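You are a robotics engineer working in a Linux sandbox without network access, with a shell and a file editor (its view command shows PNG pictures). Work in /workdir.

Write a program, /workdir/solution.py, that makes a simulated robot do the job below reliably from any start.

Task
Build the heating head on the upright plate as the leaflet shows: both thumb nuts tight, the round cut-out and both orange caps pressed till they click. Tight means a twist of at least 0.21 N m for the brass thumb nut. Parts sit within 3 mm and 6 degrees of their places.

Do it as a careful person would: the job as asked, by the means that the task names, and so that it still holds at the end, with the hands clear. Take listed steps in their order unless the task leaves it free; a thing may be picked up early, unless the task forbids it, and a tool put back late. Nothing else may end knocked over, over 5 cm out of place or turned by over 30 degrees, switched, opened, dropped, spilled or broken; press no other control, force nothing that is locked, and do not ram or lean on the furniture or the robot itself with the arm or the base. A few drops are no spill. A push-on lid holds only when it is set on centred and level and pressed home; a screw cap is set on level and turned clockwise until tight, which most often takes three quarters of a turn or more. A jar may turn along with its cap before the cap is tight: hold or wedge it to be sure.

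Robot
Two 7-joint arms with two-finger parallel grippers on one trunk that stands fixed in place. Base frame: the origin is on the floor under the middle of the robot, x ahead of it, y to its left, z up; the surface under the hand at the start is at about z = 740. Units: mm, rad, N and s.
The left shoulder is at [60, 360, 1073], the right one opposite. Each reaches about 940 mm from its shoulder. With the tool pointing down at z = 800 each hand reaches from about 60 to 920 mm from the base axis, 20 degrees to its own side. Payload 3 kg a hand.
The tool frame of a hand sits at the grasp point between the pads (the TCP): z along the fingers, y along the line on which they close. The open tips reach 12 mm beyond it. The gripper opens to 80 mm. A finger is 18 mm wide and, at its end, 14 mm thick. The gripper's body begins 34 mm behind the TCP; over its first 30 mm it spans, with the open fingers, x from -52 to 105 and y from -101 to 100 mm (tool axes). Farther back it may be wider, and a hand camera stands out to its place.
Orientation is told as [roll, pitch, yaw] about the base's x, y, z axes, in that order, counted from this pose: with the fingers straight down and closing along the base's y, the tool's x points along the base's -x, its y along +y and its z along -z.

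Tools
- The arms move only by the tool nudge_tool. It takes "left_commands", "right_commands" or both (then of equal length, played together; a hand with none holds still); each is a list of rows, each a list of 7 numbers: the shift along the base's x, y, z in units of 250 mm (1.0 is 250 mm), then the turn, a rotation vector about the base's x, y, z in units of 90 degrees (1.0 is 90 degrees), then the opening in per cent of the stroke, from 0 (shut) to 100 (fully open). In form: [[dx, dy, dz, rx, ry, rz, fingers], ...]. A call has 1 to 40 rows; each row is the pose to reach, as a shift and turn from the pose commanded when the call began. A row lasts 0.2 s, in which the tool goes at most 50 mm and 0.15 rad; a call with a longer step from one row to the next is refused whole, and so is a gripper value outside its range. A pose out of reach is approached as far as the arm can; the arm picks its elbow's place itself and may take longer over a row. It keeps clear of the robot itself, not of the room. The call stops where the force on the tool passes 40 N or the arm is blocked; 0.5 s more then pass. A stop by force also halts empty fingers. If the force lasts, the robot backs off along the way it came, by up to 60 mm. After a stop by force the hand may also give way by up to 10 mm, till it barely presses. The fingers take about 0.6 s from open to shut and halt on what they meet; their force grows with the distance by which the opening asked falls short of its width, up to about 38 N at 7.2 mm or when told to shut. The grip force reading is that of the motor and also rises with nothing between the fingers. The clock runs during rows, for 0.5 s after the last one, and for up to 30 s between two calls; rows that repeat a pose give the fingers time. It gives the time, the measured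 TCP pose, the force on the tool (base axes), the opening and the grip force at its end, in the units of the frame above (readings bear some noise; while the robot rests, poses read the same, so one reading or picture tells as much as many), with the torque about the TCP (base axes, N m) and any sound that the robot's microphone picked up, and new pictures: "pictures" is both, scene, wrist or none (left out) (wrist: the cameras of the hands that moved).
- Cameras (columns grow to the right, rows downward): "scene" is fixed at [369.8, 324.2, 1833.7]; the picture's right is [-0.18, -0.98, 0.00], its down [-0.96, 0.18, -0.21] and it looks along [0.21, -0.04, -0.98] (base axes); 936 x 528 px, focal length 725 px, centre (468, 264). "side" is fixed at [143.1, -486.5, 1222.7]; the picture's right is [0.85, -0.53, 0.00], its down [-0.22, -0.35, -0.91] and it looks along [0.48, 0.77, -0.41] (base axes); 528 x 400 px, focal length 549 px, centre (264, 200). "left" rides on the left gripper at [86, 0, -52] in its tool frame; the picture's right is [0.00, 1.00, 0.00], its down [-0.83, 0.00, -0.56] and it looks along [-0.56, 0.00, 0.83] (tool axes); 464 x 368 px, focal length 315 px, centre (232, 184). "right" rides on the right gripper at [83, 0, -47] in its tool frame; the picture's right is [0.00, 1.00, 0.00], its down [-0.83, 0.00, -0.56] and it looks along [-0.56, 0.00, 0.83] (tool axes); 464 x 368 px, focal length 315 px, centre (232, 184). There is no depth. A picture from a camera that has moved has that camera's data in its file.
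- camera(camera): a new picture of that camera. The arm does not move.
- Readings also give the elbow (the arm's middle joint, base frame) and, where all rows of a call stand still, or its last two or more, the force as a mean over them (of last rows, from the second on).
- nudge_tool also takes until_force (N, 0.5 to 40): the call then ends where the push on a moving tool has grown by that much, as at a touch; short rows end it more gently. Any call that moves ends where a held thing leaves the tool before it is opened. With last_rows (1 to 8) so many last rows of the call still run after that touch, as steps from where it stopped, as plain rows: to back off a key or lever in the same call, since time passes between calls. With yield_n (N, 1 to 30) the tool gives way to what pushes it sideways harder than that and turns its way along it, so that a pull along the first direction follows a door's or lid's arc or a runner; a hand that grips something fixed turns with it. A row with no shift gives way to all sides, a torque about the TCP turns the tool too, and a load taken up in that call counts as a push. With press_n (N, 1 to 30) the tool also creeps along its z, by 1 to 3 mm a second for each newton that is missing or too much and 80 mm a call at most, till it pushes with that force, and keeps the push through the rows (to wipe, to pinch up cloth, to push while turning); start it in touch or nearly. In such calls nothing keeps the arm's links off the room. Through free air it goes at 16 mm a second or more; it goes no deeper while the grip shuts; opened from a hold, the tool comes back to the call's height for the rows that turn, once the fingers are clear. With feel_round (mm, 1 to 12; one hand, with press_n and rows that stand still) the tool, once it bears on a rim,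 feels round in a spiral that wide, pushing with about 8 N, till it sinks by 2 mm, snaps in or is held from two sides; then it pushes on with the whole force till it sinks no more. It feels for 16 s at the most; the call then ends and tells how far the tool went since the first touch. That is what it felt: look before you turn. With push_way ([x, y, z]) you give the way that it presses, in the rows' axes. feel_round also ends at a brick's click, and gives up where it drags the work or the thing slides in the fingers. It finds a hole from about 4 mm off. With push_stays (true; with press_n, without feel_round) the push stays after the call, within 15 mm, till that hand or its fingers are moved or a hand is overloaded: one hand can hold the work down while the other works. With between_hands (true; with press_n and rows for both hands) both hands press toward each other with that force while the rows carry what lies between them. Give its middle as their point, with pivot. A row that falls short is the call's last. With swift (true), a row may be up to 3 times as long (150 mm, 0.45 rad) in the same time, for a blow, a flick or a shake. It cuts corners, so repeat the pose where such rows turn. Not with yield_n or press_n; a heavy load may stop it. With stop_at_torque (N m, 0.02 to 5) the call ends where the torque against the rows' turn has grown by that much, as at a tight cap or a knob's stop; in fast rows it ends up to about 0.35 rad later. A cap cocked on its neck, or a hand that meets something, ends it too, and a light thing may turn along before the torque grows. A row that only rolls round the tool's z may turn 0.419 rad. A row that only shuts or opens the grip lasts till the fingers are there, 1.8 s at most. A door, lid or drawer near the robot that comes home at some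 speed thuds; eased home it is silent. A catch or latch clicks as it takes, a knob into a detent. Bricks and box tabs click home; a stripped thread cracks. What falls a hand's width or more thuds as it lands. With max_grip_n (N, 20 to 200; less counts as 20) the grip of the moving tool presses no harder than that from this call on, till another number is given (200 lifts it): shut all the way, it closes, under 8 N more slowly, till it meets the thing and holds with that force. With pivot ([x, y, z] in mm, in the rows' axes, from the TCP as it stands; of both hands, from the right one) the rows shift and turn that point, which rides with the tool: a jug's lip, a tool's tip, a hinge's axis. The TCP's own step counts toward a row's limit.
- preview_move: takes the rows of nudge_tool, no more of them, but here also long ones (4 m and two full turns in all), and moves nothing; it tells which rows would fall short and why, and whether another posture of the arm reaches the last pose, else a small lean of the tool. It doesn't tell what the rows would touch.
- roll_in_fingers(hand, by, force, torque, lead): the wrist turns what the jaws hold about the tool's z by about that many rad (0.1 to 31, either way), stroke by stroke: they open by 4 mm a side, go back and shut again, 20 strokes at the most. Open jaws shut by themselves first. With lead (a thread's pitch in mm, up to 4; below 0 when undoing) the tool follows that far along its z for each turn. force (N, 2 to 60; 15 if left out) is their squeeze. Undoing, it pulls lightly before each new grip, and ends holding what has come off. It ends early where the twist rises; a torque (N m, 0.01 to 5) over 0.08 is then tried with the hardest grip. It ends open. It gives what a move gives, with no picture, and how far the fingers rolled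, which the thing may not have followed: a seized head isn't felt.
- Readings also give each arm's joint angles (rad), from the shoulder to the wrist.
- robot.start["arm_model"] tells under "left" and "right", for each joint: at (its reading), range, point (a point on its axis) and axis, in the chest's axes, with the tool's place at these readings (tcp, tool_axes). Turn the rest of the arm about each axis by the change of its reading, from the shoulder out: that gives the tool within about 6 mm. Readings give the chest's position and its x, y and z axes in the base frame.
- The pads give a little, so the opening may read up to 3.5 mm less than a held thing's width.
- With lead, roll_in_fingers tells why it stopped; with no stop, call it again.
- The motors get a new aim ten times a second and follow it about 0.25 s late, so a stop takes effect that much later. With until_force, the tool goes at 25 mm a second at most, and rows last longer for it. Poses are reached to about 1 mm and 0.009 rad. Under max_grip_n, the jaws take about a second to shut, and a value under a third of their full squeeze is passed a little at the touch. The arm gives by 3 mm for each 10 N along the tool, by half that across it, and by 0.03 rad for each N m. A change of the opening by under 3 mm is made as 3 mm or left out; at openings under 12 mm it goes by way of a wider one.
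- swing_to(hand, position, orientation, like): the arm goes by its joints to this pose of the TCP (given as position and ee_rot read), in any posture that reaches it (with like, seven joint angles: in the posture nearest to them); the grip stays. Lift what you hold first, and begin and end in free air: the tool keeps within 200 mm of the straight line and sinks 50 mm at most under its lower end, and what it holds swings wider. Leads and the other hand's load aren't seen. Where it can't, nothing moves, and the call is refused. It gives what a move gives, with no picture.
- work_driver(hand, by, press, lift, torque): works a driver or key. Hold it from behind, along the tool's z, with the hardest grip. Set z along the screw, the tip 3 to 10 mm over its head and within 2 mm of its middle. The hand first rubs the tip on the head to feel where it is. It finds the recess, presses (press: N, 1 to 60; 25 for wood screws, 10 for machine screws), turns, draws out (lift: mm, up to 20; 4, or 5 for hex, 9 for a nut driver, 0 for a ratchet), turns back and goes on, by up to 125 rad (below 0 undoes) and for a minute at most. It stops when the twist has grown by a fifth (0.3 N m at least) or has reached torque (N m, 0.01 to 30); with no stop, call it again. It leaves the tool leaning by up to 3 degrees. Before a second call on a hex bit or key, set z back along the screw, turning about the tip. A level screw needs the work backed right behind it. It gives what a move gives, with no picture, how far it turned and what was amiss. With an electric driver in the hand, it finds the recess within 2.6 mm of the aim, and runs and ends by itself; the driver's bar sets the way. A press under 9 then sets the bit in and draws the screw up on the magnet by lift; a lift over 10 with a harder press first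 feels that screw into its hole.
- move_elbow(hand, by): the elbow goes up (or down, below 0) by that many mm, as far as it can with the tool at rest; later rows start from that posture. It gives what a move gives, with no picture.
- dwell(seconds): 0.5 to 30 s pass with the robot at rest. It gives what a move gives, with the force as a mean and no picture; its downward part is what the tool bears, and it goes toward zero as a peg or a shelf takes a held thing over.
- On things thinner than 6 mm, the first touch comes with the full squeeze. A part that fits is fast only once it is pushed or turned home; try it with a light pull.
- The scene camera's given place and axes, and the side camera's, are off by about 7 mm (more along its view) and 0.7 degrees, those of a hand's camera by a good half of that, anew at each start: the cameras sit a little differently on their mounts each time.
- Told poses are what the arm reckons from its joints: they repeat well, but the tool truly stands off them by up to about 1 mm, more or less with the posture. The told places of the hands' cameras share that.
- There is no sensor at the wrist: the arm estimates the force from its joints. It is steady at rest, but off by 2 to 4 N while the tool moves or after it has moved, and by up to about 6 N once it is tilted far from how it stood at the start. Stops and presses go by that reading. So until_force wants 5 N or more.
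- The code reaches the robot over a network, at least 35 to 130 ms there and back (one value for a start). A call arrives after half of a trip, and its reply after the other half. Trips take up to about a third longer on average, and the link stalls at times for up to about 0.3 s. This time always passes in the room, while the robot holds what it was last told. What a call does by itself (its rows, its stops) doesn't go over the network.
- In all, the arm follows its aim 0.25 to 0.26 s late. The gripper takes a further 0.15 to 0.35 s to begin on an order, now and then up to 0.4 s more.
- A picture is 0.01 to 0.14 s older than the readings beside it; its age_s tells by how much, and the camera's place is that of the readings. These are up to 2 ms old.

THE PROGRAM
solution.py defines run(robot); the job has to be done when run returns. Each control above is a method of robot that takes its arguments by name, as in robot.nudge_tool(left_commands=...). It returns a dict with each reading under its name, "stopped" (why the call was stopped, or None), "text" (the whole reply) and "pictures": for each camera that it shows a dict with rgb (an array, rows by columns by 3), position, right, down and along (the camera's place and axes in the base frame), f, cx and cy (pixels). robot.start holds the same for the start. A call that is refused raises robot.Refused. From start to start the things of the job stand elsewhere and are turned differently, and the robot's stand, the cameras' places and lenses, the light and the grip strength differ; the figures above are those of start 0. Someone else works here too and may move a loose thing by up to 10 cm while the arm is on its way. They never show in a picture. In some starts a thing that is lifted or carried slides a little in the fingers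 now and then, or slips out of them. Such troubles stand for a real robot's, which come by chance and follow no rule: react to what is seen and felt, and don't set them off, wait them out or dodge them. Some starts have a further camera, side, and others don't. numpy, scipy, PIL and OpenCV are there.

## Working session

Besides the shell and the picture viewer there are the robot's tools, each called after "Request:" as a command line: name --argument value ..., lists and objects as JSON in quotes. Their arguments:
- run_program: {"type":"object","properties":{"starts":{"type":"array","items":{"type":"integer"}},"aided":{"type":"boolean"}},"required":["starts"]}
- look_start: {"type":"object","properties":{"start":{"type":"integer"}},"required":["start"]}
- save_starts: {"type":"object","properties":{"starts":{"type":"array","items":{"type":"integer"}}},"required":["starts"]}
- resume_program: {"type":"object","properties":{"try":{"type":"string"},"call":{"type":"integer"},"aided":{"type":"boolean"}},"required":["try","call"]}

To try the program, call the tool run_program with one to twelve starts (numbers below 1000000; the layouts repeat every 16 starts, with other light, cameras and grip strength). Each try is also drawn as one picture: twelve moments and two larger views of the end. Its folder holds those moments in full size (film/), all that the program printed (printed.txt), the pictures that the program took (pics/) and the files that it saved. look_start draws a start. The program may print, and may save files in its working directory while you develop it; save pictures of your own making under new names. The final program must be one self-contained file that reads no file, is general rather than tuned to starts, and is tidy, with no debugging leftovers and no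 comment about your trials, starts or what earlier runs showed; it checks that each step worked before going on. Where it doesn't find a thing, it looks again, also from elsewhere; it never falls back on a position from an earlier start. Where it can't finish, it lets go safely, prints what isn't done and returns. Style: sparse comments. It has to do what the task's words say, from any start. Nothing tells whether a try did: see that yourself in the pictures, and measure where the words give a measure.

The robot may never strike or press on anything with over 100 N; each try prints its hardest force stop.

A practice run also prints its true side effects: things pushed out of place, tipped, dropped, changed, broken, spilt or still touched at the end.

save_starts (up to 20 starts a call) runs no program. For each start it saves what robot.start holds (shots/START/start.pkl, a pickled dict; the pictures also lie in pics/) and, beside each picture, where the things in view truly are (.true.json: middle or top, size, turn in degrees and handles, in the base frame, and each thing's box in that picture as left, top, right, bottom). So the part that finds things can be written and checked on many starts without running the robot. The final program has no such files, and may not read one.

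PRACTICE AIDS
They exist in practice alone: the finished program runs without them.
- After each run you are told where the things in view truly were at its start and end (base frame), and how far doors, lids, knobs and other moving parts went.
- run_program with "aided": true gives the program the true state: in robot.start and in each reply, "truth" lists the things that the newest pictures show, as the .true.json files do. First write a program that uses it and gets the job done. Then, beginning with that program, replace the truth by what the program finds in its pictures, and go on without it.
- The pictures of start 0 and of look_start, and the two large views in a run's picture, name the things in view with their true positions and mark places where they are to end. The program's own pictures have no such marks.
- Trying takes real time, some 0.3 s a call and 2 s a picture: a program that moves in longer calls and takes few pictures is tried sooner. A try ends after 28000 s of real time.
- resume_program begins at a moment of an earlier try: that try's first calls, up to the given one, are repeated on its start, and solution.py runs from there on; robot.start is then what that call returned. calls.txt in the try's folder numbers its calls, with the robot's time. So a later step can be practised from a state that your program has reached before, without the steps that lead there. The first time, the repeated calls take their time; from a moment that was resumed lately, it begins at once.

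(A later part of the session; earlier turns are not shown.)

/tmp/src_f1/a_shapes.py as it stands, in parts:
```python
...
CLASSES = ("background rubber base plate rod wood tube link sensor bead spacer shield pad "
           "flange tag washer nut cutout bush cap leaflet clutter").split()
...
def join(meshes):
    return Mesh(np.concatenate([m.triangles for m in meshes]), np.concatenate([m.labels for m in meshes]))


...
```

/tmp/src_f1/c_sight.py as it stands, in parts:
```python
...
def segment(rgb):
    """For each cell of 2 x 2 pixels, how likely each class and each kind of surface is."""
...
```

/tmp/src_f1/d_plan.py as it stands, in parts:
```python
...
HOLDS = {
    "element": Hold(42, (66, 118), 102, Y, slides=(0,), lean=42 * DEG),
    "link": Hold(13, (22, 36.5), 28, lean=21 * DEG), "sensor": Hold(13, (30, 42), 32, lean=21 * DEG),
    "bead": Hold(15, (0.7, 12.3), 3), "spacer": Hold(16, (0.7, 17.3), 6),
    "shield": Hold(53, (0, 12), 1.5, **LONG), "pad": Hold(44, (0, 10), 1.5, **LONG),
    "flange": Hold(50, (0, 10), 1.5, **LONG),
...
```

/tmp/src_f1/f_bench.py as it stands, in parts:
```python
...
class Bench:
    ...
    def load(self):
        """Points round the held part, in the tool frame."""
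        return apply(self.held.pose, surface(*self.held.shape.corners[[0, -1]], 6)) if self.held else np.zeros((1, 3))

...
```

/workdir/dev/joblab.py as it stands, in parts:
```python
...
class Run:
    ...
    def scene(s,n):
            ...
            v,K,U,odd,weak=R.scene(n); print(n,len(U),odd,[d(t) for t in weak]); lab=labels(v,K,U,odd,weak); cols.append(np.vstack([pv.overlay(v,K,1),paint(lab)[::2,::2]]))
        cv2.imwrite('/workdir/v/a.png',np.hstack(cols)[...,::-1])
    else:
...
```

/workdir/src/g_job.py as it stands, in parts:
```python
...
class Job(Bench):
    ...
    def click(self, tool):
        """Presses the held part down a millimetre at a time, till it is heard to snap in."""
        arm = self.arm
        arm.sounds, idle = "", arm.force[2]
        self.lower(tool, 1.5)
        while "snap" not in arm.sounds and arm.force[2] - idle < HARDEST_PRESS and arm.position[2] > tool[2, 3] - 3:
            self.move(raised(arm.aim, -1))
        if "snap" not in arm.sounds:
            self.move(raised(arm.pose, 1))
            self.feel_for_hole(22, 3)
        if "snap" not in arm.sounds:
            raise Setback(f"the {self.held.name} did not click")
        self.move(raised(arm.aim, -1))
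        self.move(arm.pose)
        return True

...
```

Request:
run_program --starts '[325,326,332,333,335,322,324,329,331,334]' --aided false

```text
start 325: the program ran to its end; ended at 1810 s after 870 calls; force stops 0; side effects: none; picture: runs/043_start325/film.png
truly, at the start (base frame, mm): hairpin heating element middle [682.0, 525.0, 804.0], turned -90.0 degrees; brass heat sensor middle [515.0, 445.0, 763.0], turned 83.0 degrees; red thermal link middle [767.0, 310.0, 758.0], turned 75.0 degrees; blue ceramic bead middle [827.0, 265.0, 746.0], turned -171.0 degrees; steel spacer middle [620.0, 306.0, 749.0], turned 116.0 degrees; white ceramic bush middle [624.0, 503.0, 775.0], turned -90.0 degrees; blue ceramic bead middle [529.0, 261.0, 746.0], turned 32.0 degrees; steel spacer middle [575.0, -28.0, 749.0], turned 169.0 degrees; white ceramic bush middle [624.0, 463.0, 775.0], turned -90.0 degrees; steel heat shield middle [760.0, 563.0, 746.0], turned 99.0 degrees; brown insulating pad middle [525.0, 162.0, 745.0], turned 114.0 degrees; black flange middle [818.0, 99.0, 746.0], turned 114.0 degrees; yellow earth tag middle [654.0, 113.0, 758.0], turned -85.0 degrees; steel washer middle [665.0, 77.0, 749.0], turned -109.0 degrees; brass thumb nut middle [731.0, -45.0, 747.0], turned 37.0 degrees; orange terminal cap middle [609.0, 651.0, 746.0], turned -67.0 degrees
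truly, at the end (base frame, mm): hairpin heating element middle [705.0, 300.0, 852.0], turned -90.0 degrees; brass heat sensor middle [705.0, 263.0, 847.0], turned 23.0 degrees; red thermal link middle [705.0, 337.0, 850.0], turned 162.0 degrees; blue ceramic bead middle [704.0, 319.0, 863.0], turned -167.0 degrees; steel spacer middle [705.0, 356.0, 863.0], turned 177.0 degrees; white ceramic bush middle [706.0, 280.0, 895.0], turned -32.0 degrees; blue ceramic bead middle [704.0, 280.0, 862.0], turned 32.0 degrees; steel spacer middle [705.0, 244.0, 863.0], turned -174.0 degrees; white ceramic bush middle [705.0, 318.0, 895.0], turned -174.0 degrees; steel heat shield middle [705.0, 301.0, 868.0], turned 90.0 degrees; brown insulating pad middle [705.0, 300.0, 879.0], turned 90.0 degrees; black flange middle [705.0, 300.0, 890.0], turned 90.0 degrees; yellow earth tag middle [689.0, 356.0, 899.0], turned -90.0 degrees; steel washer middle [705.0, 244.0, 895.0], turned -94.0 degrees; brass thumb nut middle [705.0, 356.0, 903.0], turned 118.0 degrees; orange terminal cap middle [705.0, 280.0, 913.0], turned 165.0 degrees

start 326: the program ran to its end; ended at 1803 s after 862 calls; force stops 0; side effects: none; picture: runs/043_start326/film.png
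truly, at the start (base frame, mm): hairpin heating element middle [582.0, 675.0, 804.0], turned -90.0 degrees; brass heat sensor middle [510.0, 578.0, 763.0], turned -166.0 degrees; red thermal link middle [470.0, 552.0, 758.0], turned -128.0 degrees; blue ceramic bead middle [636.0, 591.0, 746.0], turned 65.0 degrees; steel spacer middle [382.0, 215.0, 749.0], turned -137.0 degrees; white ceramic bush middle [524.0, 653.0, 775.0], turned -90.0 degrees; blue ceramic bead middle [688.0, 501.0, 746.0], turned 135.0 degrees; steel spacer middle [463.0, 159.0, 749.0], turned -81.0 degrees; white ceramic bush middle [524.0, 613.0, 775.0], turned -90.0 degrees; steel heat shield middle [641.0, 892.0, 746.0], turned 99.0 degrees; brown insulating pad middle [407.0, 404.0, 745.0], turned -12.0 degrees; black flange middle [727.0, 289.0, 746.0], turned 108.0 degrees; yellow earth tag middle [552.0, 263.0, 757.0], turned -95.0 degrees; steel washer middle [546.0, 187.0, 749.0], turned -115.0 degrees; brass thumb nut middle [632.0, 106.0, 747.0], turned 81.0 degrees; orange terminal cap middle [745.0, 689.0, 746.0], turned -85.0 degrees
truly, at the end (base frame, mm): hairpin heating element middle [605.0, 450.0, 852.0], turned -90.0 degrees; brass heat sensor middle [605.0, 413.0, 847.0], turned 180.0 degrees; red thermal link middle [605.0, 487.0, 850.0], turned -96.0 degrees; blue ceramic bead middle [604.0, 469.0, 863.0], turned 72.0 degrees; steel spacer middle [605.0, 394.0, 863.0], turned -141.0 degrees; white ceramic bush middle [605.0, 431.0, 895.0], turned 22.0 degrees; steel spacer middle [604.0, 505.0, 863.0], turned 124.0 degrees; white ceramic bush middle [605.0, 469.0, 895.0], turned -67.0 degrees; steel heat shield middle [604.0, 450.0, 868.0], turned 90.0 degrees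; brown insulating pad middle [605.0, 450.0, 879.0], turned -90.0 degrees; black flange middle [604.0, 449.0, 890.0], turned 90.0 degrees; yellow earth tag middle [590.0, 506.0, 899.0], turned -90.0 degrees; steel washer middle [605.0, 394.0, 895.0], turned -99.0 degrees; brass thumb nut middle [605.0, 394.0, 903.0], turned -141.0 degrees; orange terminal cap middle [605.0, 431.0, 914.0], turned -165.0 degrees; brass thumb nut middle [605.0, 506.0, 903.0], turned 176.0 degrees

start 332: the program ran to its end; ended at 1769 s after 848 calls; force stops 0; side effects: none; picture: runs/043_start332/film.png
truly, at the start (base frame, mm): hairpin heating element middle [632.0, 525.0, 804.0], turned -90.0 degrees; brass heat sensor middle [570.0, 191.0, 763.0], turned -58.0 degrees; red thermal link middle [373.0, 580.0, 758.0], turned 152.0 degrees; blue ceramic bead middle [574.0, 29.0, 754.0], turned -164.0 degrees; steel spacer middle [575.0, 246.0, 749.0], turned -6.0 degrees; white ceramic bush middle [574.0, 503.0, 775.0], turned -90.0 degrees; blue ceramic bead middle [620.0, 308.0, 756.0], turned 76.0 degrees; steel spacer middle [612.0, 88.0, 757.0], turned -30.0 degrees; white ceramic bush middle [574.0, 463.0, 775.0], turned -90.0 degrees; steel heat shield middle [406.0, 657.0, 746.0], turned -93.0 degrees; brown insulating pad middle [767.0, 367.0, 745.0], turned -72.0 degrees; black flange middle [782.0, 27.0, 746.0], turned 11.0 degrees; yellow earth tag middle [613.0, 125.0, 763.0], turned -90.0 degrees; steel washer middle [612.0, 39.0, 749.0], turned -85.0 degrees; brass thumb nut middle [429.0, 7.0, 747.0], turned 89.0 degrees; orange terminal cap middle [656.0, 637.0, 746.0], turned 92.0 degrees
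truly, at the end (base frame, mm): hairpin heating element middle [655.0, 300.0, 852.0], turned -90.0 degrees; brass heat sensor middle [655.0, 263.0, 847.0], turned -106.0 degrees; red thermal link middle [655.0, 337.0, 850.0], turned 109.0 degrees; blue ceramic bead middle [654.0, 281.0, 862.0], turned -86.0 degrees; steel spacer middle [655.0, 356.0, 863.0], turned 32.0 degrees; white ceramic bush middle [655.0, 281.0, 895.0], turned -31.0 degrees; steel spacer middle [655.0, 244.0, 863.0], turned -35.0 degrees; white ceramic bush middle [655.0, 319.0, 895.0], turned -112.0 degrees; steel heat shield middle [654.0, 301.0, 868.0], turned -90.0 degrees; brown insulating pad middle [654.0, 300.0, 879.0], turned -90.0 degrees; black flange middle [656.0, 300.0, 890.0], turned 90.0 degrees; yellow earth tag middle [640.0, 356.0, 899.0], turned -89.0 degrees; brass thumb nut middle [655.0, 356.0, 903.0], turned -154.0 degrees; orange terminal cap middle [655.0, 281.0, 914.0], turned -55.0 degrees; brass thumb nut middle [655.0, 244.0, 903.0], turned -127.0 degrees; orange terminal cap middle [655.0, 319.0, 914.0], turned 92.0 degrees

start 333: the program ran to its end; ended at 1832 s after 871 calls; force stops 0; side effects: none; picture: runs/043_start333/film.png
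truly, at the start (base frame, mm): hairpin heating element middle [632.0, 525.0, 804.0], turned -90.0 degrees; brass heat sensor middle [724.0, 666.0, 763.0], turned 36.0 degrees; red thermal link middle [552.0, 354.0, 758.0], turned -160.0 degrees; blue ceramic bead middle [482.0, 55.0, 746.0], turned -32.0 degrees; steel spacer middle [556.0, 237.0, 749.0], turned 141.0 degrees; white ceramic bush middle [574.0, 503.0, 775.0], turned -90.0 degrees; blue ceramic bead middle [695.0, 61.0, 746.0], turned -12.0 degrees; steel spacer middle [400.0, 23.0, 749.0], turned -64.0 degrees; white ceramic bush middle [574.0, 463.0, 775.0], turned -90.0 degrees; steel heat shield middle [410.0, 399.0, 746.0], turned 6.0 degrees; brown insulating pad middle [417.0, 199.0, 745.0], turned -98.0 degrees; black flange middle [793.0, 45.0, 746.0], turned -126.0 degrees; yellow earth tag middle [604.0, 107.0, 753.0], turned -66.0 degrees; steel washer middle [609.0, 58.0, 749.0], turned -81.0 degrees; brass thumb nut middle [739.0, 236.0, 747.0], turned -155.0 degrees; orange terminal cap middle [706.0, 478.0, 746.0], turned 15.0 degrees
truly, at the end (base frame, mm): hairpin heating element middle [655.0, 300.0, 852.0], turned -90.0 degrees; red thermal link middle [655.0, 336.0, 850.0], turned -62.0 degrees; blue ceramic bead middle [655.0, 319.0, 863.0], turned -5.0 degrees; steel spacer middle [655.0, 244.0, 863.0], turned 4.0 degrees; white ceramic bush middle [655.0, 280.0, 895.0], turned -16.0 degrees; blue ceramic bead middle [654.0, 280.0, 862.0], turned 3.0 degrees; steel spacer middle [655.0, 355.0, 863.0], turned 83.0 degrees; white ceramic bush middle [656.0, 318.0, 895.0], turned -115.0 degrees; steel heat shield middle [655.0, 300.0, 868.0], turned -91.0 degrees; brown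 insulating pad middle [655.0, 299.0, 879.0], turned -91.0 degrees; black flange middle [655.0, 299.0, 890.0], turned -90.0 degrees; yellow earth tag middle [640.0, 355.0, 899.0], turned -89.0 degrees; brass thumb nut middle [655.0, 356.0, 903.0], turned 131.0 degrees; orange terminal cap middle [655.0, 318.0, 914.0], turned -140.0 degrees; brass thumb nut middle [655.0, 244.0, 903.0], turned 10.0 degrees; orange terminal cap middle [655.0, 280.0, 914.0], turned -138.0 degrees

start 335: the program ran to its end; ended at 1806 s after 822 calls; force stops 0; side effects: none; picture: runs/043_start335/film.png
truly, at the start (base frame, mm): hairpin heating element middle [582.0, 475.0, 804.0], turned -90.0 degrees; brass heat sensor middle [496.0, 350.0, 763.0], turned -154.0 degrees; red thermal link middle [366.0, 246.0, 758.0], turned 151.0 degrees; blue ceramic bead middle [740.0, 325.0, 746.0], turned 84.0 degrees; steel spacer middle [424.0, 316.0, 749.0], turned -107.0 degrees; white ceramic bush middle [524.0, 453.0, 775.0], turned -90.0 degrees; blue ceramic bead middle [540.0, -11.0, 754.0], turned 143.0 degrees; steel spacer middle [506.0, 308.0, 749.0], turned 24.0 degrees; white ceramic bush middle [524.0, 413.0, 775.0], turned -90.0 degrees; steel heat shield middle [691.0, 484.0, 746.0], turned -179.0 degrees; brown insulating pad middle [441.0, 199.0, 745.0], turned 34.0 degrees; black flange middle [695.0, 94.0, 746.0], turned -141.0 degrees; yellow earth tag middle [568.0, 56.0, 753.0], turned -79.0 degrees; steel washer middle [591.0, -29.0, 749.0], turned -90.0 degrees; brass thumb nut middle [443.0, -17.0, 747.0], turned 88.0 degrees; orange terminal cap middle [358.0, 332.0, 746.0], turned -29.0 degrees
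truly, at the end (base frame, mm): hairpin heating element middle [606.0, 250.0, 852.0], turned -90.0 degrees; brass heat sensor middle [605.0, 212.0, 847.0], turned 150.0 degrees; red thermal link middle [605.0, 286.0, 850.0], turned -102.0 degrees; blue ceramic bead middle [606.0, 268.0, 862.0], turned 45.0 degrees; steel spacer middle [605.0, 194.0, 863.0], turned 101.0 degrees; white ceramic bush middle [606.0, 231.0, 895.0], turned -27.0 degrees; blue ceramic bead middle [606.0, 230.0, 862.0], turned 148.0 degrees; steel spacer middle [605.0, 306.0, 863.0], turned 152.0 degrees; white ceramic bush middle [606.0, 269.0, 895.0], turned -118.0 degrees; steel heat shield middle [605.0, 250.0, 868.0], turned 90.0 degrees; brown insulating pad middle [605.0, 250.0, 879.0], turned 90.0 degrees; black flange middle [606.0, 250.0, 890.0], turned -90.0 degrees; yellow earth tag middle [591.0, 306.0, 899.0], turned -91.0 degrees; steel washer middle [605.0, 194.0, 895.0], turned -56.0 degrees; brass thumb nut middle [605.0, 306.0, 903.0], turned -120.0 degrees; orange terminal cap middle [606.0, 231.0, 914.0], turned 140.0 degrees

start 322: the program ran to its end; ended at 1781 s after 854 calls; force stops 1, the hardest at 40 N; side effects: none; picture: runs/043_start322/film.png
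truly, at the start (base frame, mm): hairpin heating element middle [582.0, 475.0, 804.0], turned -90.0 degrees; brass heat sensor middle [630.0, 479.0, 763.0], turned 5.0 degrees; red thermal link middle [486.0, 393.0, 758.0], turned 67.0 degrees; blue ceramic bead middle [692.0, -35.0, 746.0], turned 1.0 degrees; steel spacer middle [529.0, -97.0, 749.0], turned 133.0 degrees; white ceramic bush middle [524.0, 453.0, 775.0], turned -90.0 degrees; blue ceramic bead middle [646.0, -45.0, 746.0], turned -78.0 degrees; steel spacer middle [488.0, 181.0, 749.0], turned -10.0 degrees; white ceramic bush middle [524.0, 413.0, 775.0], turned -90.0 degrees; steel heat shield middle [707.0, 436.0, 746.0], turned -93.0 degrees; brown insulating pad middle [416.0, 268.0, 745.0], turned 7.0 degrees; black flange middle [687.0, 66.0, 746.0], turned 58.0 degrees; yellow earth tag middle [559.0, 36.0, 753.0], turned -80.0 degrees; steel washer middle [536.0, 79.0, 749.0], turned -73.0 degrees; brass thumb nut middle [783.0, -2.0, 747.0], turned 125.0 degrees; orange terminal cap middle [445.0, 433.0, 746.0], turned -98.0 degrees
truly, at the end (base frame, mm): hairpin heating element middle [604.0, 249.0, 852.0], turned -90.0 degrees; brass heat sensor middle [605.0, 212.0, 847.0], turned -67.0 degrees; red thermal link middle [605.0, 286.0, 850.0], turned -18.0 degrees; blue ceramic bead middle [604.0, 268.0, 862.0], turned -13.0 degrees; steel spacer middle [605.0, 194.0, 863.0], turned -108.0 degrees; white ceramic bush middle [605.0, 268.0, 895.0], turned 99.0 degrees; blue ceramic bead middle [604.0, 230.0, 863.0], turned -52.0 degrees; steel spacer middle [605.0, 305.0, 863.0], turned 40.0 degrees; white ceramic bush middle [605.0, 230.0, 895.0], turned -62.0 degrees; steel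 heat shield middle [604.0, 249.0, 868.0], turned 90.0 degrees; brown insulating pad middle [605.0, 249.0, 879.0], turned 90.0 degrees; black flange middle [605.0, 249.0, 890.0], turned -90.0 degrees; yellow earth tag middle [589.0, 306.0, 899.0], turned -91.0 degrees; steel washer middle [605.0, 193.0, 895.0], turned -16.0 degrees; brass thumb nut middle [605.0, 194.0, 903.0], turned -23.0 degrees; orange terminal cap middle [605.0, 230.0, 914.0], turned 9.0 degrees

start 324: the program ran to its end; ended at 1754 s after 841 calls; force stops 0; side effects: none; picture: runs/043_start324/film.png
truly, at the start (base frame, mm): hairpin heating element middle [582.0, 525.0, 804.0], turned -90.0 degrees; brass heat sensor middle [477.0, 755.0, 763.0], turned 52.0 degrees; red thermal link middle [524.0, 262.0, 758.0], turned -90.0 degrees; blue ceramic bead middle [500.0, 323.0, 746.0], turned 123.0 degrees; steel spacer middle [683.0, 60.0, 749.0], turned -179.0 degrees; white ceramic bush middle [524.0, 503.0, 775.0], turned -90.0 degrees; blue ceramic bead middle [690.0, 335.0, 746.0], turned -135.0 degrees; steel spacer middle [457.0, -87.0, 749.0], turned 89.0 degrees; white ceramic bush middle [524.0, 463.0, 775.0], turned -90.0 degrees; steel heat shield middle [377.0, 278.0, 746.0], turned -179.0 degrees; brown insulating pad middle [370.0, 513.0, 745.0], turned -95.0 degrees; black flange middle [702.0, 169.0, 746.0], turned 40.0 degrees; yellow earth tag middle [559.0, 97.0, 753.0], turned -97.0 degrees; steel washer middle [565.0, 22.0, 749.0], turned -93.0 degrees; brass thumb nut middle [468.0, 167.0, 747.0], turned -68.0 degrees; orange terminal cap middle [469.0, 378.0, 746.0], turned 164.0 degrees
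truly, at the end (base frame, mm): hairpin heating element middle [605.0, 300.0, 852.0], turned -90.0 degrees; brass heat sensor middle [605.0, 263.0, 847.0], turned -58.0 degrees; red thermal link middle [606.0, 337.0, 850.0], turned -39.0 degrees; blue ceramic bead middle [605.0, 282.0, 862.0], turned 162.0 degrees; steel spacer middle [605.0, 244.0, 863.0], turned -144.0 degrees; white ceramic bush middle [606.0, 281.0, 895.0], turned -112.0 degrees; steel spacer middle [605.0, 356.0, 863.0], turned 137.0 degrees; white ceramic bush middle [606.0, 319.0, 895.0], turned -69.0 degrees; steel heat shield middle [605.0, 300.0, 868.0], turned 89.0 degrees; brown insulating pad middle [605.0, 300.0, 879.0], turned -91.0 degrees; black flange middle [605.0, 300.0, 890.0], turned -90.0 degrees; yellow earth tag middle [591.0, 356.0, 899.0], turned -91.0 degrees; steel washer middle [606.0, 244.0, 895.0], turned -87.0 degrees; brass thumb nut middle [605.0, 356.0, 903.0], turned 81.0 degrees; orange terminal cap middle [606.0, 319.0, 914.0], turned -53.0 degrees; brass thumb nut middle [605.0, 244.0, 903.0], turned -148.0 degrees

start 329: the program ran to its end; ended at 2084 s after 1021 calls; force stops 0; side effects: none; picture: runs/043_start329/film.png
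truly, at the start (base frame, mm): hairpin heating element middle [582.0, 575.0, 804.0], turned -90.0 degrees; brass heat sensor middle [640.0, 601.0, 763.0], turned 21.0 degrees; red thermal link middle [450.0, 579.0, 758.0], turned 37.0 degrees; blue ceramic bead middle [543.0, 133.0, 754.0], turned 159.0 degrees; steel spacer middle [404.0, 214.0, 749.0], turned 159.0 degrees; white ceramic bush middle [524.0, 553.0, 775.0], turned -90.0 degrees; blue ceramic bead middle [449.0, 200.0, 746.0], turned 35.0 degrees; steel spacer middle [648.0, 317.0, 759.0], turned 175.0 degrees; white ceramic bush middle [524.0, 513.0, 775.0], turned -90.0 degrees; steel heat shield middle [723.0, 705.0, 746.0], turned 115.0 degrees; brown insulating pad middle [371.0, 384.0, 745.0], turned 173.0 degrees; black flange middle [693.0, 31.0, 746.0], turned -161.0 degrees; yellow earth tag middle [550.0, 174.0, 761.0], turned -84.0 degrees; steel washer middle [583.0, 104.0, 749.0], turned -107.0 degrees; brass thumb nut middle [474.0, 308.0, 747.0], turned 74.0 degrees; orange terminal cap middle [379.0, 510.0, 746.0], turned -12.0 degrees
truly, at the end (base frame, mm): hairpin heating element middle [605.0, 351.0, 852.0], turned -90.0 degrees; brass heat sensor middle [605.0, 313.0, 847.0], turned 13.0 degrees; red thermal link middle [605.0, 387.0, 850.0], turned 13.0 degrees; blue ceramic bead middle [606.0, 331.0, 862.0], turned -178.0 degrees; steel spacer middle [605.0, 406.0, 863.0], turned -147.0 degrees; white ceramic bush middle [605.0, 331.0, 895.0], turned -90.0 degrees; blue ceramic bead middle [605.0, 370.0, 862.0], turned 59.0 degrees; steel spacer middle [605.0, 294.0, 863.0], turned -154.0 degrees; white ceramic bush middle [605.0, 369.0, 895.0], turned -108.0 degrees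; steel heat shield middle [605.0, 351.0, 868.0], turned 90.0 degrees; brown insulating pad middle [605.0, 350.0, 879.0], turned 90.0 degrees; black flange middle [606.0, 351.0, 890.0], turned -90.0 degrees; yellow earth tag middle [590.0, 406.0, 899.0], turned -89.0 degrees; steel washer middle [605.0, 295.0, 895.0], turned -62.0 degrees; brass thumb nut middle [605.0, 406.0, 903.0], turned -16.0 degrees; orange terminal cap middle [605.0, 332.0, 914.0], turned 101.0 degrees

start 331: the program ran to its end; ended at 1968 s after 933 calls; force stops 0; side effects: none; picture: runs/043_start331/film.png
truly, at the start (base frame, mm): hairpin heating element middle [582.0, 625.0, 804.0], turned -90.0 degrees; brass heat sensor middle [536.0, 499.0, 763.0], turned -67.0 degrees; red thermal link middle [509.0, 826.0, 758.0], turned -103.0 degrees; blue ceramic bead middle [389.0, 237.0, 746.0], turned -171.0 degrees; steel spacer middle [727.0, 402.0, 749.0], turned 133.0 degrees; white ceramic bush middle [524.0, 603.0, 775.0], turned -90.0 degrees; blue ceramic bead middle [505.0, 317.0, 746.0], turned -171.0 degrees; steel spacer middle [689.0, 118.0, 749.0], turned 76.0 degrees; white ceramic bush middle [524.0, 563.0, 775.0], turned -90.0 degrees; steel heat shield middle [722.0, 561.0, 746.0], turned -88.0 degrees; brown insulating pad middle [432.0, 400.0, 745.0], turned 153.0 degrees; black flange middle [693.0, 269.0, 746.0], turned -114.0 degrees; yellow earth tag middle [571.0, 211.0, 753.0], turned -86.0 degrees; steel washer middle [549.0, 171.0, 749.0], turned -114.0 degrees; brass thumb nut middle [360.0, 309.0, 747.0], turned -145.0 degrees; orange terminal cap middle [466.0, 610.0, 746.0], turned -51.0 degrees
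truly, at the end (base frame, mm): hairpin heating element middle [605.0, 400.0, 852.0], turned -90.0 degrees; brass heat sensor middle [605.0, 363.0, 847.0], turned -105.0 degrees; red thermal link middle [605.0, 437.0, 850.0], turned -74.0 degrees; blue ceramic bead middle [605.0, 382.0, 862.0], turned -100.0 degrees; steel spacer middle [604.0, 344.0, 863.0], turned 20.0 degrees; white ceramic bush middle [606.0, 419.0, 895.0], turned -72.0 degrees; blue ceramic bead middle [605.0, 420.0, 863.0], turned -138.0 degrees; steel spacer middle [605.0, 456.0, 863.0], turned -26.0 degrees; white ceramic bush middle [606.0, 381.0, 895.0], turned -58.0 degrees; steel heat shield middle [604.0, 400.0, 868.0], turned -90.0 degrees; brown insulating pad middle [604.0, 400.0, 879.0], turned 90.0 degrees; black flange middle [605.0, 400.0, 890.0], turned -90.0 degrees; yellow earth tag middle [590.0, 456.0, 899.0], turned -90.0 degrees; steel washer middle [605.0, 344.0, 895.0], turned -111.0 degrees; brass thumb nut middle [605.0, 344.0, 903.0], turned -177.0 degrees; orange terminal cap middle [605.0, 418.0, 914.0], turned -80.0 degrees

start 334: the program ran to its end; ended at 2229 s after 1005 calls; force stops 1, the hardest at 40 N; side effects: none; picture: runs/043_start334/film.png
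truly, at the start (base frame, mm): hairpin heating element middle [632.0, 575.0, 804.0], turned -90.0 degrees; brass heat sensor middle [545.0, 738.0, 763.0], turned 118.0 degrees; red thermal link middle [499.0, 416.0, 758.0], turned -90.0 degrees; blue ceramic bead middle [802.0, 101.0, 746.0], turned -40.0 degrees; steel spacer middle [541.0, 331.0, 749.0], turned 3.0 degrees; white ceramic bush middle [574.0, 553.0, 775.0], turned -90.0 degrees; blue ceramic bead middle [558.0, 254.0, 746.0], turned 159.0 degrees; steel spacer middle [358.0, 299.0, 749.0], turned 168.0 degrees; white ceramic bush middle [574.0, 513.0, 775.0], turned -90.0 degrees; steel heat shield middle [730.0, 552.0, 746.0], turned -94.0 degrees; brown insulating pad middle [450.0, 397.0, 745.0], turned 115.0 degrees; black flange middle [714.0, 103.0, 746.0], turned -119.0 degrees; yellow earth tag middle [600.0, 143.0, 753.0], turned -59.0 degrees; steel washer middle [631.0, 87.0, 749.0], turned -115.0 degrees; brass thumb nut middle [476.0, 224.0, 747.0], turned -92.0 degrees; orange terminal cap middle [713.0, 652.0, 746.0], turned 28.0 degrees
truly, at the end (base frame, mm): hairpin heating element middle [655.0, 349.0, 852.0], turned -90.0 degrees; brass heat sensor middle [655.0, 313.0, 847.0], turned 124.0 degrees; red thermal link middle [655.0, 386.0, 850.0], turned -82.0 degrees; blue ceramic bead middle [654.0, 330.0, 863.0], turned -33.0 degrees; steel spacer middle [655.0, 405.0, 863.0], turned 99.0 degrees; white ceramic bush middle [655.0, 368.0, 895.0], turned -168.0 degrees; blue ceramic bead middle [654.0, 368.0, 862.0], turned 176.0 degrees; steel spacer middle [655.0, 294.0, 863.0], turned -166.0 degrees; white ceramic bush middle [655.0, 330.0, 895.0], turned -177.0 degrees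; steel heat shield middle [655.0, 349.0, 868.0], turned -90.0 degrees; brown insulating pad middle [654.0, 350.0, 879.0], turned 90.0 degrees; black flange middle [655.0, 349.0, 890.0], turned -90.0 degrees; yellow earth tag middle [640.0, 405.0, 899.0], turned -87.0 degrees; brass thumb nut middle [655.0, 406.0, 903.0], turned -152.0 degrees; orange terminal cap middle [655.0, 330.0, 914.0], turned -120.0 degrees; brass thumb nut middle [655.0, 294.0, 903.0], turned -179.0 degrees
```

```bash
cd /workdir/runs; ls 043_start325; ls 043_start325/film; head -c 600 043_start325/calls.txt; echo; grep -m3 roll_in 043_start325/calls.txt | cut -c1-300; for r in 043_*; do echo "$r printed: $(wc -c < $r/printed.txt 2>/dev/null) torque: $(grep -c 'rose to the torque' $r/calls.txt) snap: $(grep -c snap $r/calls.txt) left: $(grep -c 'left the tool' $r/calls.txt) rolls: $(grep -c roll_in $r/calls.txt)"; done
```

```text
calls.txt
film
film.png
pics
printed.txt
solution.py
00_0s.png
01_49s.png
02_89s.png
03_174s.png
04_277s.png
05_434s.png
06_603s.png
07_831s.png
08_1039s.png
09_1288s.png
10_1509s.png
11_1810s.png
1 0.1 s camera
2 3.4 s nudge_tool
3 8.5 s nudge_tool
4 9.9 s swing_to
5 11.0 s swing_to
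6 11.9 s nudge_tool
7 12.0 s camera
8 15.0 s nudge_tool
9 16.1 s nudge_tool
10 16.2 s camera
11 19.2 s nudge_tool
12 20.3 s nudge_tool
13 20.4 s camera
14 23.4 s nudge_tool
15 24.8 s swing_to
16 25.9 s swing_to
17 27.0 s swing_to
18 28.0 s nudge_tool
19 28.0 s camera
20 31.0 s nudge_tool
21 32.2 s nudge_tool
22 32.2 s camera
23 35.3 s nudge_tool
24 36.5 s nudge_tool
25 36.5 s camera
26 39.5 s nudge_tool
27 40.7 s nudge_tool
28 40.8 s camera
29 43.8 s nudge_tool
30 45.0 s nudge_tool
31 45.0 s camera
32 48.0 
478 868.1 s roll_in_fingers
481 880.0 s roll_in_fingers
484 892.1 s roll_in_fingers
043_start322 printed: 0 torque: 0 snap: 0 left: 0 rolls: 36
043_start324 printed: 0 torque: 0 snap: 0 left: 0 rolls: 36
043_start325 printed: 0 torque: 0 snap: 0 left: 0 rolls: 36
043_start326 printed: 0 torque: 0 snap: 0 left: 0 rolls: 36
043_start329 printed: 0 torque: 0 snap: 0 left: 0 rolls: 36
043_start331 printed: 0 torque: 0 snap: 0 left: 0 rolls: 37
043_start332 printed: 0 torque: 0 snap: 0 left: 0 rolls: 37
043_start333 printed: 0 torque: 0 snap: 0 left: 0 rolls: 37
043_start334 printed: 0 torque: 0 snap: 0 left: 0 rolls: 49
043_start335 printed: 0 torque: 0 snap: 0 left: 0 rolls: 37
```

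View /workdir/runs/043_start325/film.png

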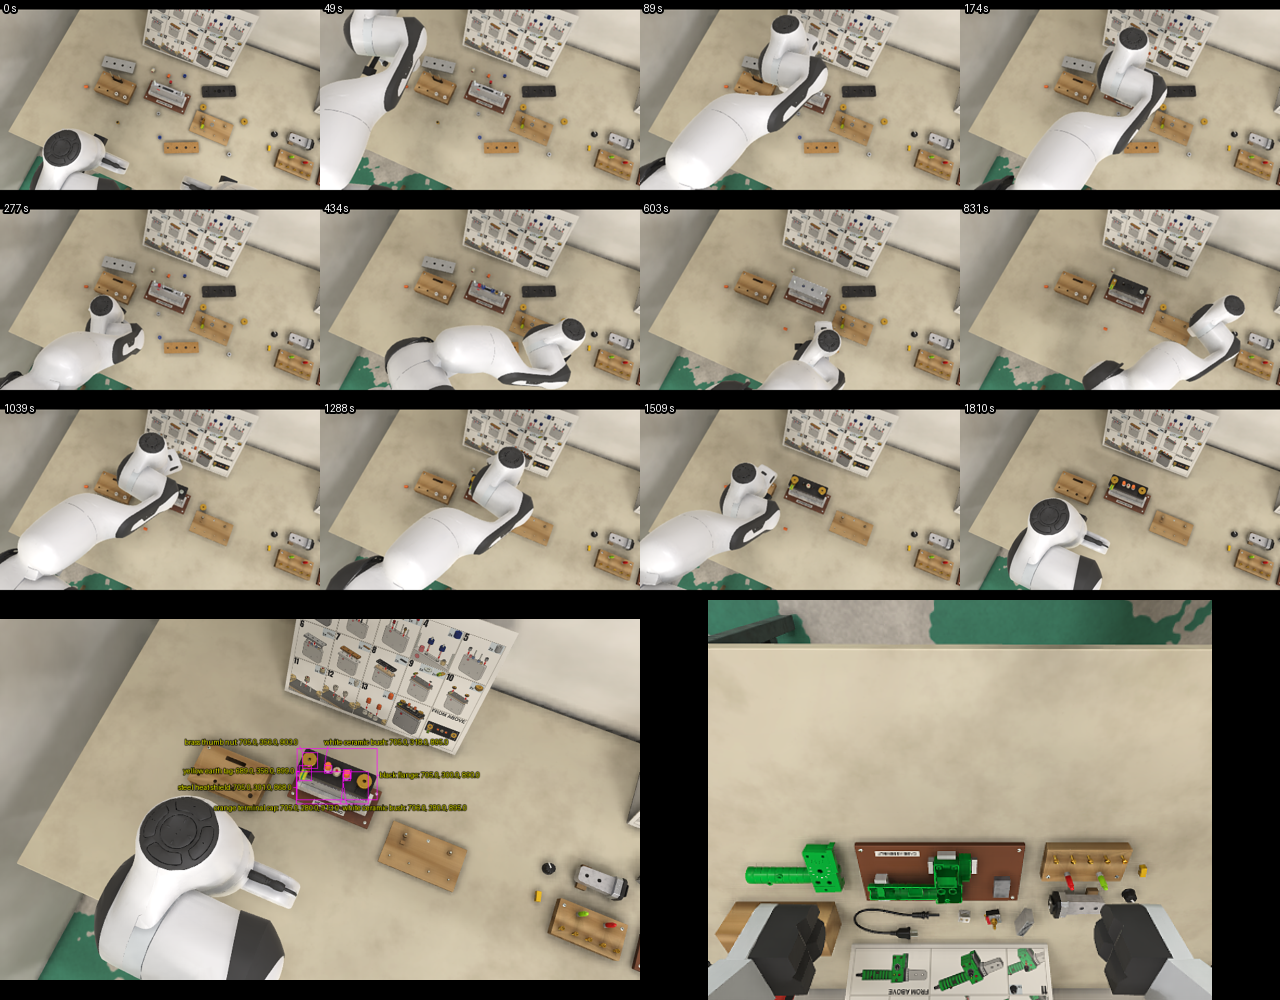

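```bash
cd /workdir/runs; ls 043_start325/pics | tail -4; ls 043_start325/pics | wc -l; python3 - <<'E'
import cv2,glob,numpy as np,json,os
P={325:(705,300),326:(605,450),332:(655,300),333:(655,300),335:(605,250),322:(605,250),324:(605,300),329:(605,350),331:(605,400),334:(655,350)}
T=[]
for s,(x,y) in P.items():
    r=f'043_start{s}'; im=cv2.imread(sorted(glob.glob(r+'/film/*.png'))[-1])
    hsv=cv2.cvtColor(im,cv2.COLOR_BGR2HSV); 
    f=sorted(glob.glob(r+'/pics/*scene.json'))
    if f:
        c=json.load(open(f[0])); d=np.array([x,y,895.])-c['position']; k=im.shape[1]/(2*c['cx']); u=(c['cx']+c['f']*d@c['right']/(d@c['along']))*k; v=(c['cy']+c['f']*d@c['down']/(d@c['along']))*k
    else: u,v=im.shape[1]/2,im.shape[0]/2
    a=cv2.getRectSubPix(im,(160,120),(u,v)); a=cv2.resize(a,None,fx=2,fy=2,interpolation=cv2.INTER_CUBIC)
    l=cv2.resize(cv2.imread(sorted(glob.glob(r+'/pics/*left.png'),key=lambda p:int(os.path.basename(p).split('_')[0]))[-1]),(320,254))
    t=np.vstack([a,l]); cv2.putText(t,str(s),(4,20),0,.7,(0,0,255),2); T.append(t)
cv2.imwrite('/workdir/v/a.png',np.vstack([np.hstack(T[:5]),np.hstack(T[5:])])); print(im.shape,f[:1])
E
```

```text
918_left.json
918_left.png
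921_left.json
921_left.png
376
(400, 640, 3) ['043_start334/pics/000_scene.json']
```

View /workdir/v/a.png

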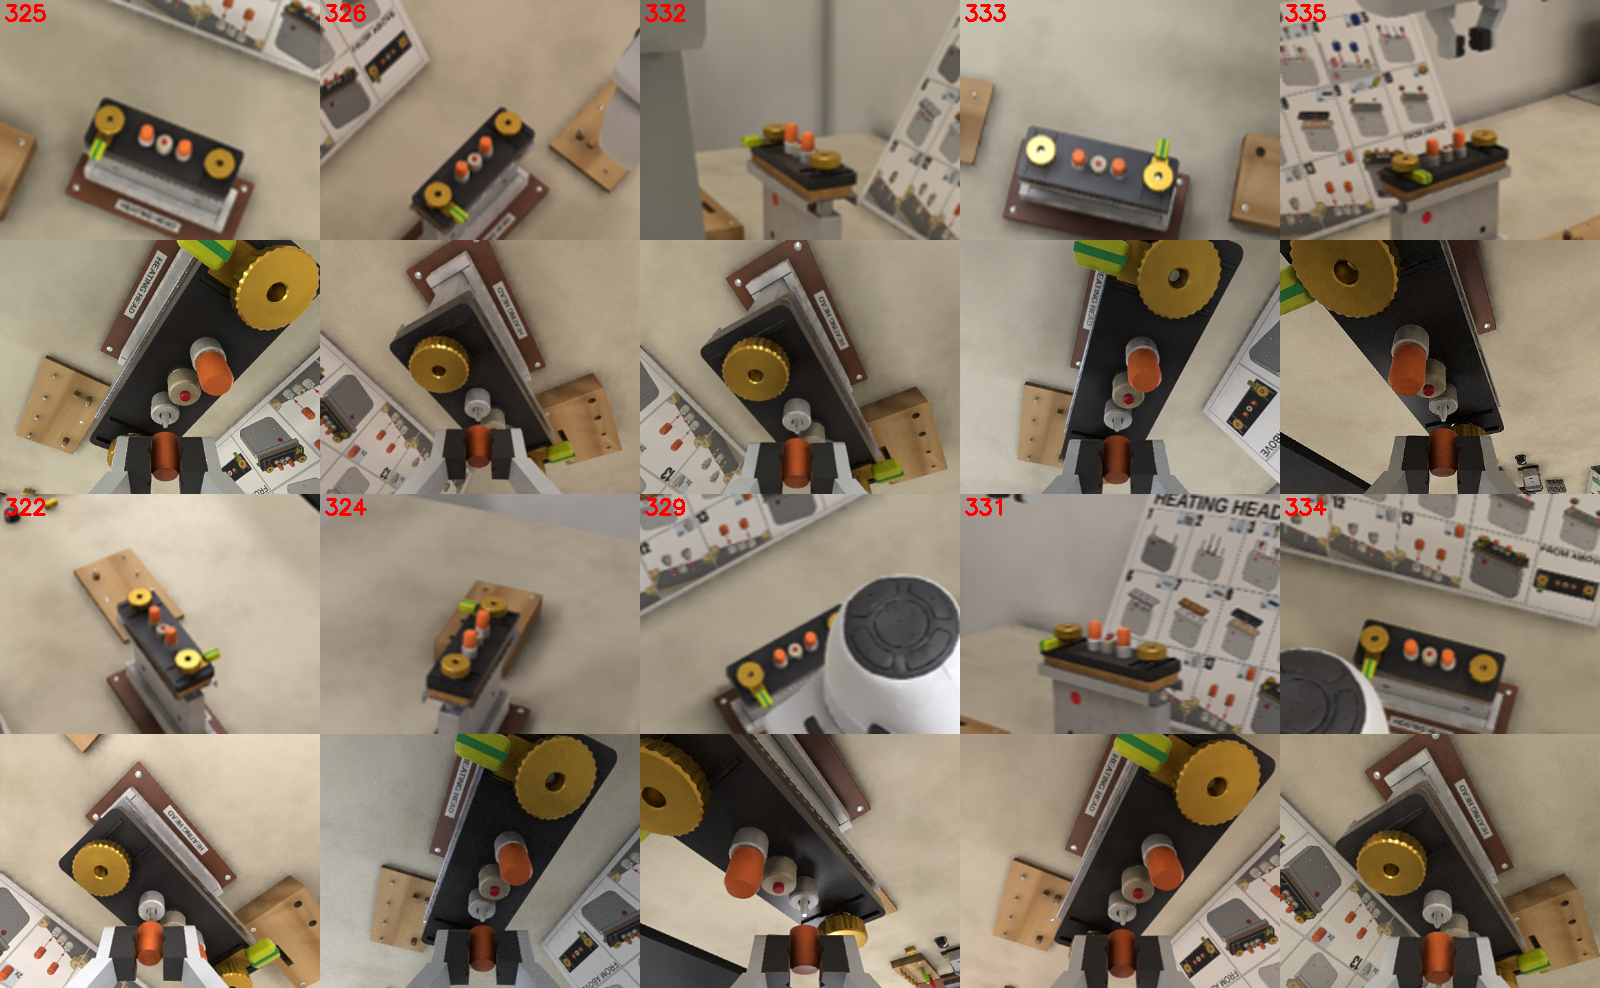

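```bash
cd /workdir/runs; python3 - <<'E'
import glob,json,os,numpy as np
for r in sorted(glob.glob('043_*')):
    L=[l.split() for l in open(r+'/calls.txt')]; t=[float(l[1]) for l in L]; G=[]
    for i,l in enumerate(L):
        if l[3]=='roll_in_fingers':
            if not G or i-G[-1][-1][0]>10: G.append([])
            G[-1].append((i,round(t[i]-t[i-1],1)))
    print(r,[(g[0][0]+1,len(g)) for g in G], 'last',[[x[1] for x in g[-4:]] for g in G])
    if '334' in r: print([[x[1] for x in g] for g in G])
E
cat 043_start334/pics/$(ls 043_start334/pics | grep left.json | sed -n 100p)
```

```text
043_start322 [(464, 18), (570, 18)] last [[7.2, 7.5, 16.0, 11.7], [7.1, 7.3, 14.5, 12.0]]
043_start324 [(460, 18), (550, 18)] last [[7.2, 7.2, 14.4, 12.0], [7.2, 7.2, 14.5, 12.1]]
043_start325 [(478, 18), (559, 18)] last [[7.2, 7.2, 15.0, 11.8], [7.1, 7.6, 15.2, 11.8]]
043_start326 [(484, 18), (570, 18)] last [[7.9, 7.3, 15.3, 11.9], [7.2, 7.3, 14.6, 13.0]]
043_start329 [(632, 18), (739, 18)] last [[7.1, 7.1, 13.9, 12.9], [7.1, 7.2, 15.3, 11.8]]
043_start331 [(444, 19), (530, 18)] last [[7.4, 8.5, 13.0, 13.0], [7.2, 7.3, 14.6, 13.6]]
043_start332 [(479, 18), (569, 19)] last [[7.2, 7.3, 14.7, 11.9], [7.2, 7.8, 11.9, 12.0]]
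043_start333 [(448, 19), (533, 18)] last [[7.2, 8.4, 13.0, 13.1], [7.3, 7.2, 14.5, 13.0]]
043_start334 [(591, 22), (684, 27)] last [[9.0, 16.8, 12.2, 13.9], [9.0, 8.9, 12.1, 12.1]]
[[7.1, 7.1, 7.2, 7.2, 7.1, 7.1, 7.2, 7.1, 7.1, 7.2, 7.2, 7.4, 7.2, 7.2, 7.1, 7.2, 7.2, 17.6, 9.0, 16.8, 12.2, 13.9], [7.1, 7.2, 7.2, 7.1, 7.2, 7.2, 7.1, 7.1, 7.2, 7.1, 7.1, 7.2, 7.1, 7.1, 7.2, 7.2, 14.6, 25.5, 15.0, 17.1, 17.6, 8.9, 13.6, 9.0, 8.9, 12.1, 12.1]]
043_start335 [(450, 18), (537, 19)] last [[7.4, 7.5, 14.9, 11.9], [7.3, 7.2, 12.2, 12.2]]
{"position": [699.5, 308.5, 880.3], "right": [0.3421, 0.9397, -0.0008], "down": [0.822, -0.2988, 0.4849], "along": [0.4553, -0.1665, -0.8746], "f": 314.7, "cx": 232.0, "cy": 184.0, "age_s": 0.052}
```

```bash
cd /workdir/dev; cat > story.py <<'E'
from devrun import *
import json,itertools
for r in sys.argv[1:]:
    F=sorted(glob.glob(f'/workdir/runs/{r}/pics/*left.png'),key=lambda p:int(os.path.basename(p).split('_')[0]))[1:]
    I=[cv2.imread(f)[...,::-1] for f in F]; g=(160,148,127)/np.median([i[::4,::4] for i in I[:15]],(0,1,2)); S=[]
    for f,im in zip(F,I):
        c=json.load(open(f[:-3]+'json')); P=segment((im[240:368,152:312]*g).clip(0,255))[0][25:52,34:46].mean((0,1)); k=P.argmax()
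        S.append((CLASSES[k] if CLASSES[k] in (*HOLDS,'tube') and P[k]>110 else '-',int(os.path.basename(f).split('_')[0])))
    out=[]
    for k,grp in itertools.groupby(S[20:],key=lambda s:s[0]):
        grp=list(grp); out.append(f'{k}{grp[0][1]}x{len(grp)}' if k!='-' else '.'*len(grp))
    print(r,' '.join(out),flush=True)
E
python3 story.py 043_start32{2,4,5,6,9} > /tmp/a.log & python3 story.py 043_start33{1,2,3,4,5} > /tmp/b.log; wait; cat /tmp/a.log /tmp/b.log
```

```text
043_start322 .............. flange146x1 .. shield159x1 sensor164x2 ..... bead195x3 .... bead224x3 .... spacer251x3 .... spacer286x3 ... shield311x4 .... pad344x3 ... flange368x4 .... tag400x3 .................... nut498x3 ......... nut609x3 ... cutout695x1 ... cutout715x3 ... bush752x3 nut764x1 .... bush782x2 .... cap805x1 ....... cap844x3 ....... cap898x3
043_start324 ............. link137x3 .... sensor165x3 ....... bead206x3 .... bead234x3 .... spacer263x3 .... spacer294x3 ... flange315x2 .. shield337x5 ... pad369x4 ..... flange402x5 ... tag433x3 ........... nut493x3 ... nut583x3 ... cutout676x1 ... cutout699x3 ... bush734x3 flange746x1 ... bush762x3 .... cap790x1 ... cap811x3 ... cap845x1 ... cap864x1 ... cap883x3
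043_start325 .............. link145x3 .... sensor173x3 .... bead200x3 .... bead230x3 .... spacer256x3 .... spacer288x3 .... cap316x1 .. shield334x4 ... pad361x4 ... flange388x4 .... tag419x1 ... tag439x1 ... tag459x3 .... washer488x1 flange491x3 ... nut514x3 ... nut600x3 ... cutout685x1 ... cutout706x1 ... cutout725x3 ... bush761x3 nut772x1 ... bush786x3 nut797x1 ... cap815x1 ... cap834x3 ... cap868x1 ... cap891x1 ... cap913x3
043_start326 ................ link156x3 .... sensor183x3 .... bead215x3 ........... spacer275x3 .... spacer310x3 .... shield340x4 ... pad368x5 .. flange399x4 .... tag430x1 ... tag454x3 ........... nut513x3 ... nut610x3 ....... cutout716x3 ... bush750x3 nut765x1 ... bush779x3 nut790x1 ....... cap830x3 ... cap862x1 ... cap886x1 ... cap906x3
043_start329 ......... pad122x1 . link131x3 ...... sensor165x3 .... bead196x3 .... bead227x3 .... spacer257x3 .... spacer289x1 ... spacer309x3 ... shield333x4 ... pad360x4 ... flange392x5 ... tag433x1 .... tag456x1 .. tag475x2 ..... tag508x1 ............ tag563x1 ... tag582x3 .... washer611x1 ...... washer640x3 .... nut671x3 ....... nut778x3 ... cutout868x1 ... cutout889x3 ... bush922x3 nut936x1 ... bush950x3 nut964x1 ... cap980x1 ... cap999x1 ... cap1019x3 ... cap1050x1 ... cap1069x3
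043_start331 ........... link138x3 .... sensor165x3 .... bead195x3 .... bead224x3 .... spacer251x3 .... spacer281x3 ... shield306x5 .. pad333x5 .. flange359x5 ... tag395x1 ... tag420x3 .... washer446x3 .... nut474x3 ... nut567x3 ... cutout654x1 ...... cutout693x2 ... cutout719x3 ... bush755x3 .... bush780x3 nut792x1 ... cap808x1 ... cap831x1 ... cap851x3 ... cap882x1 ... cap902x1 .... cap921x1 ... cap950x1 ... cap975x3
043_start332 . pad87x1 ......... link129x3 .... sensor157x3 flange169x1 .. bead180x2 ... bead209x3 .... bead238x3 .... spacer265x3 .... spacer297x3 ..... shield332x1 ... shield350x4 ... pad377x5 .. flange404x5 ... tag438x1 .. nut453x1 tag458x3 .... washer484x3 .... nut513x3 ...... nut609x3 ... cutout697x1 ... cutout716x3 ... bush749x3 flange760x1 ... bush775x3 nut786x1 ... cap801x1 .. cap815x2 ... cap841x3 ... cap872x1 ... cap891x3
043_start333 ......... pad127x1 . link136x3 .... sensor166x3 .... bead201x3 .... bead229x3 .... spacer259x3 .... spacer290x3 .... nut320x1 .. shield341x5 .. pad370x5 .. flange396x5 ... tag428x3 .... washer454x3 .... nut479x3 ... nut570x3 ... cutout657x1 .. cutout673x2 ... cutout698x3 ... bush731x3 flange743x1 ... bush757x3 nut768x1 ... cap789x1 ... cap809x1 ... cap832x3 ... cap863x1 ... cap889x1 ... cap911x3
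043_start334 ........... link136x3 .... sensor164x3 shield176x1 ... bead197x3 .... bead235x3 .. nut254x1 . spacer262x3 .... spacer290x1 ............ spacer339x1 ... spacer359x3 .... cutout386x1 ... shield406x1 .. shield422x4 ... pad450x5 .. flange476x5 ... tag510x1 ... tag535x1 .... tag555x3 ........ washer598x3 .... nut624x3 ... nut727x3 .. cutout836x2 ... cutout863x3 ... bush897x3 flange908x1 ... bush922x3 .... cap948x1 ... cap972x3 ... cap1004x1 ... cap1030x1 ... cap1051x3
043_start335 ........... sensor129x1 .. link144x3 .... sensor177x3 .... bead205x3 flange217x1 . flange225x1 . bead234x3 .... spacer261x3 .... spacer295x3 ... flange317x2 .. shield337x4 .... pad368x3 ... flange392x5 ... tag427x3 ........... nut479x3 ... nut572x3 ... cutout664x1 ... cutout685x3 ... bush717x3 nut732x1 ... bush747x3 .... cap773x1 ... cap792x1 ... cap814x3 ... cap845x1 ... cap867x3
```

```bash
cd /workdir/runs; python3 - <<'E'
import cv2,glob,os,numpy as np
def row(r,a,b):
    F=sorted(glob.glob(f'043_start{r}/pics/*left.png'),key=lambda p:int(os.path.basename(p).split('_')[0])); T=[]
    for f in F:
        n=int(os.path.basename(f).split('_')[0])
        if a<=n<=b: im=cv2.resize(cv2.imread(f),(200,158),interpolation=cv2.INTER_AREA); cv2.putText(im,f'{r}:{n}',(2,14),0,.5,(0,0,255),1); T.append(im)
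    return T
T=row(329,429,584)+row(334,286,342); T+=[T[0]*0]*(-len(T)%8)
cv2.imwrite('/workdir/v/a.png',np.vstack([np.hstack(T[i:i+8]) for i in range(0,len(T),8)]))
T=row(322,410,500)+row(322,585,612)+row(331,650,696)+row(324,172,207); T+=[T[0]*0]*(-len(T)%8)
cv2.imwrite('/workdir/v/b.png',np.vstack([np.hstack(T[i:i+8]) for i in range(0,len(T),8)]))
E
```

```text
(no output)
```

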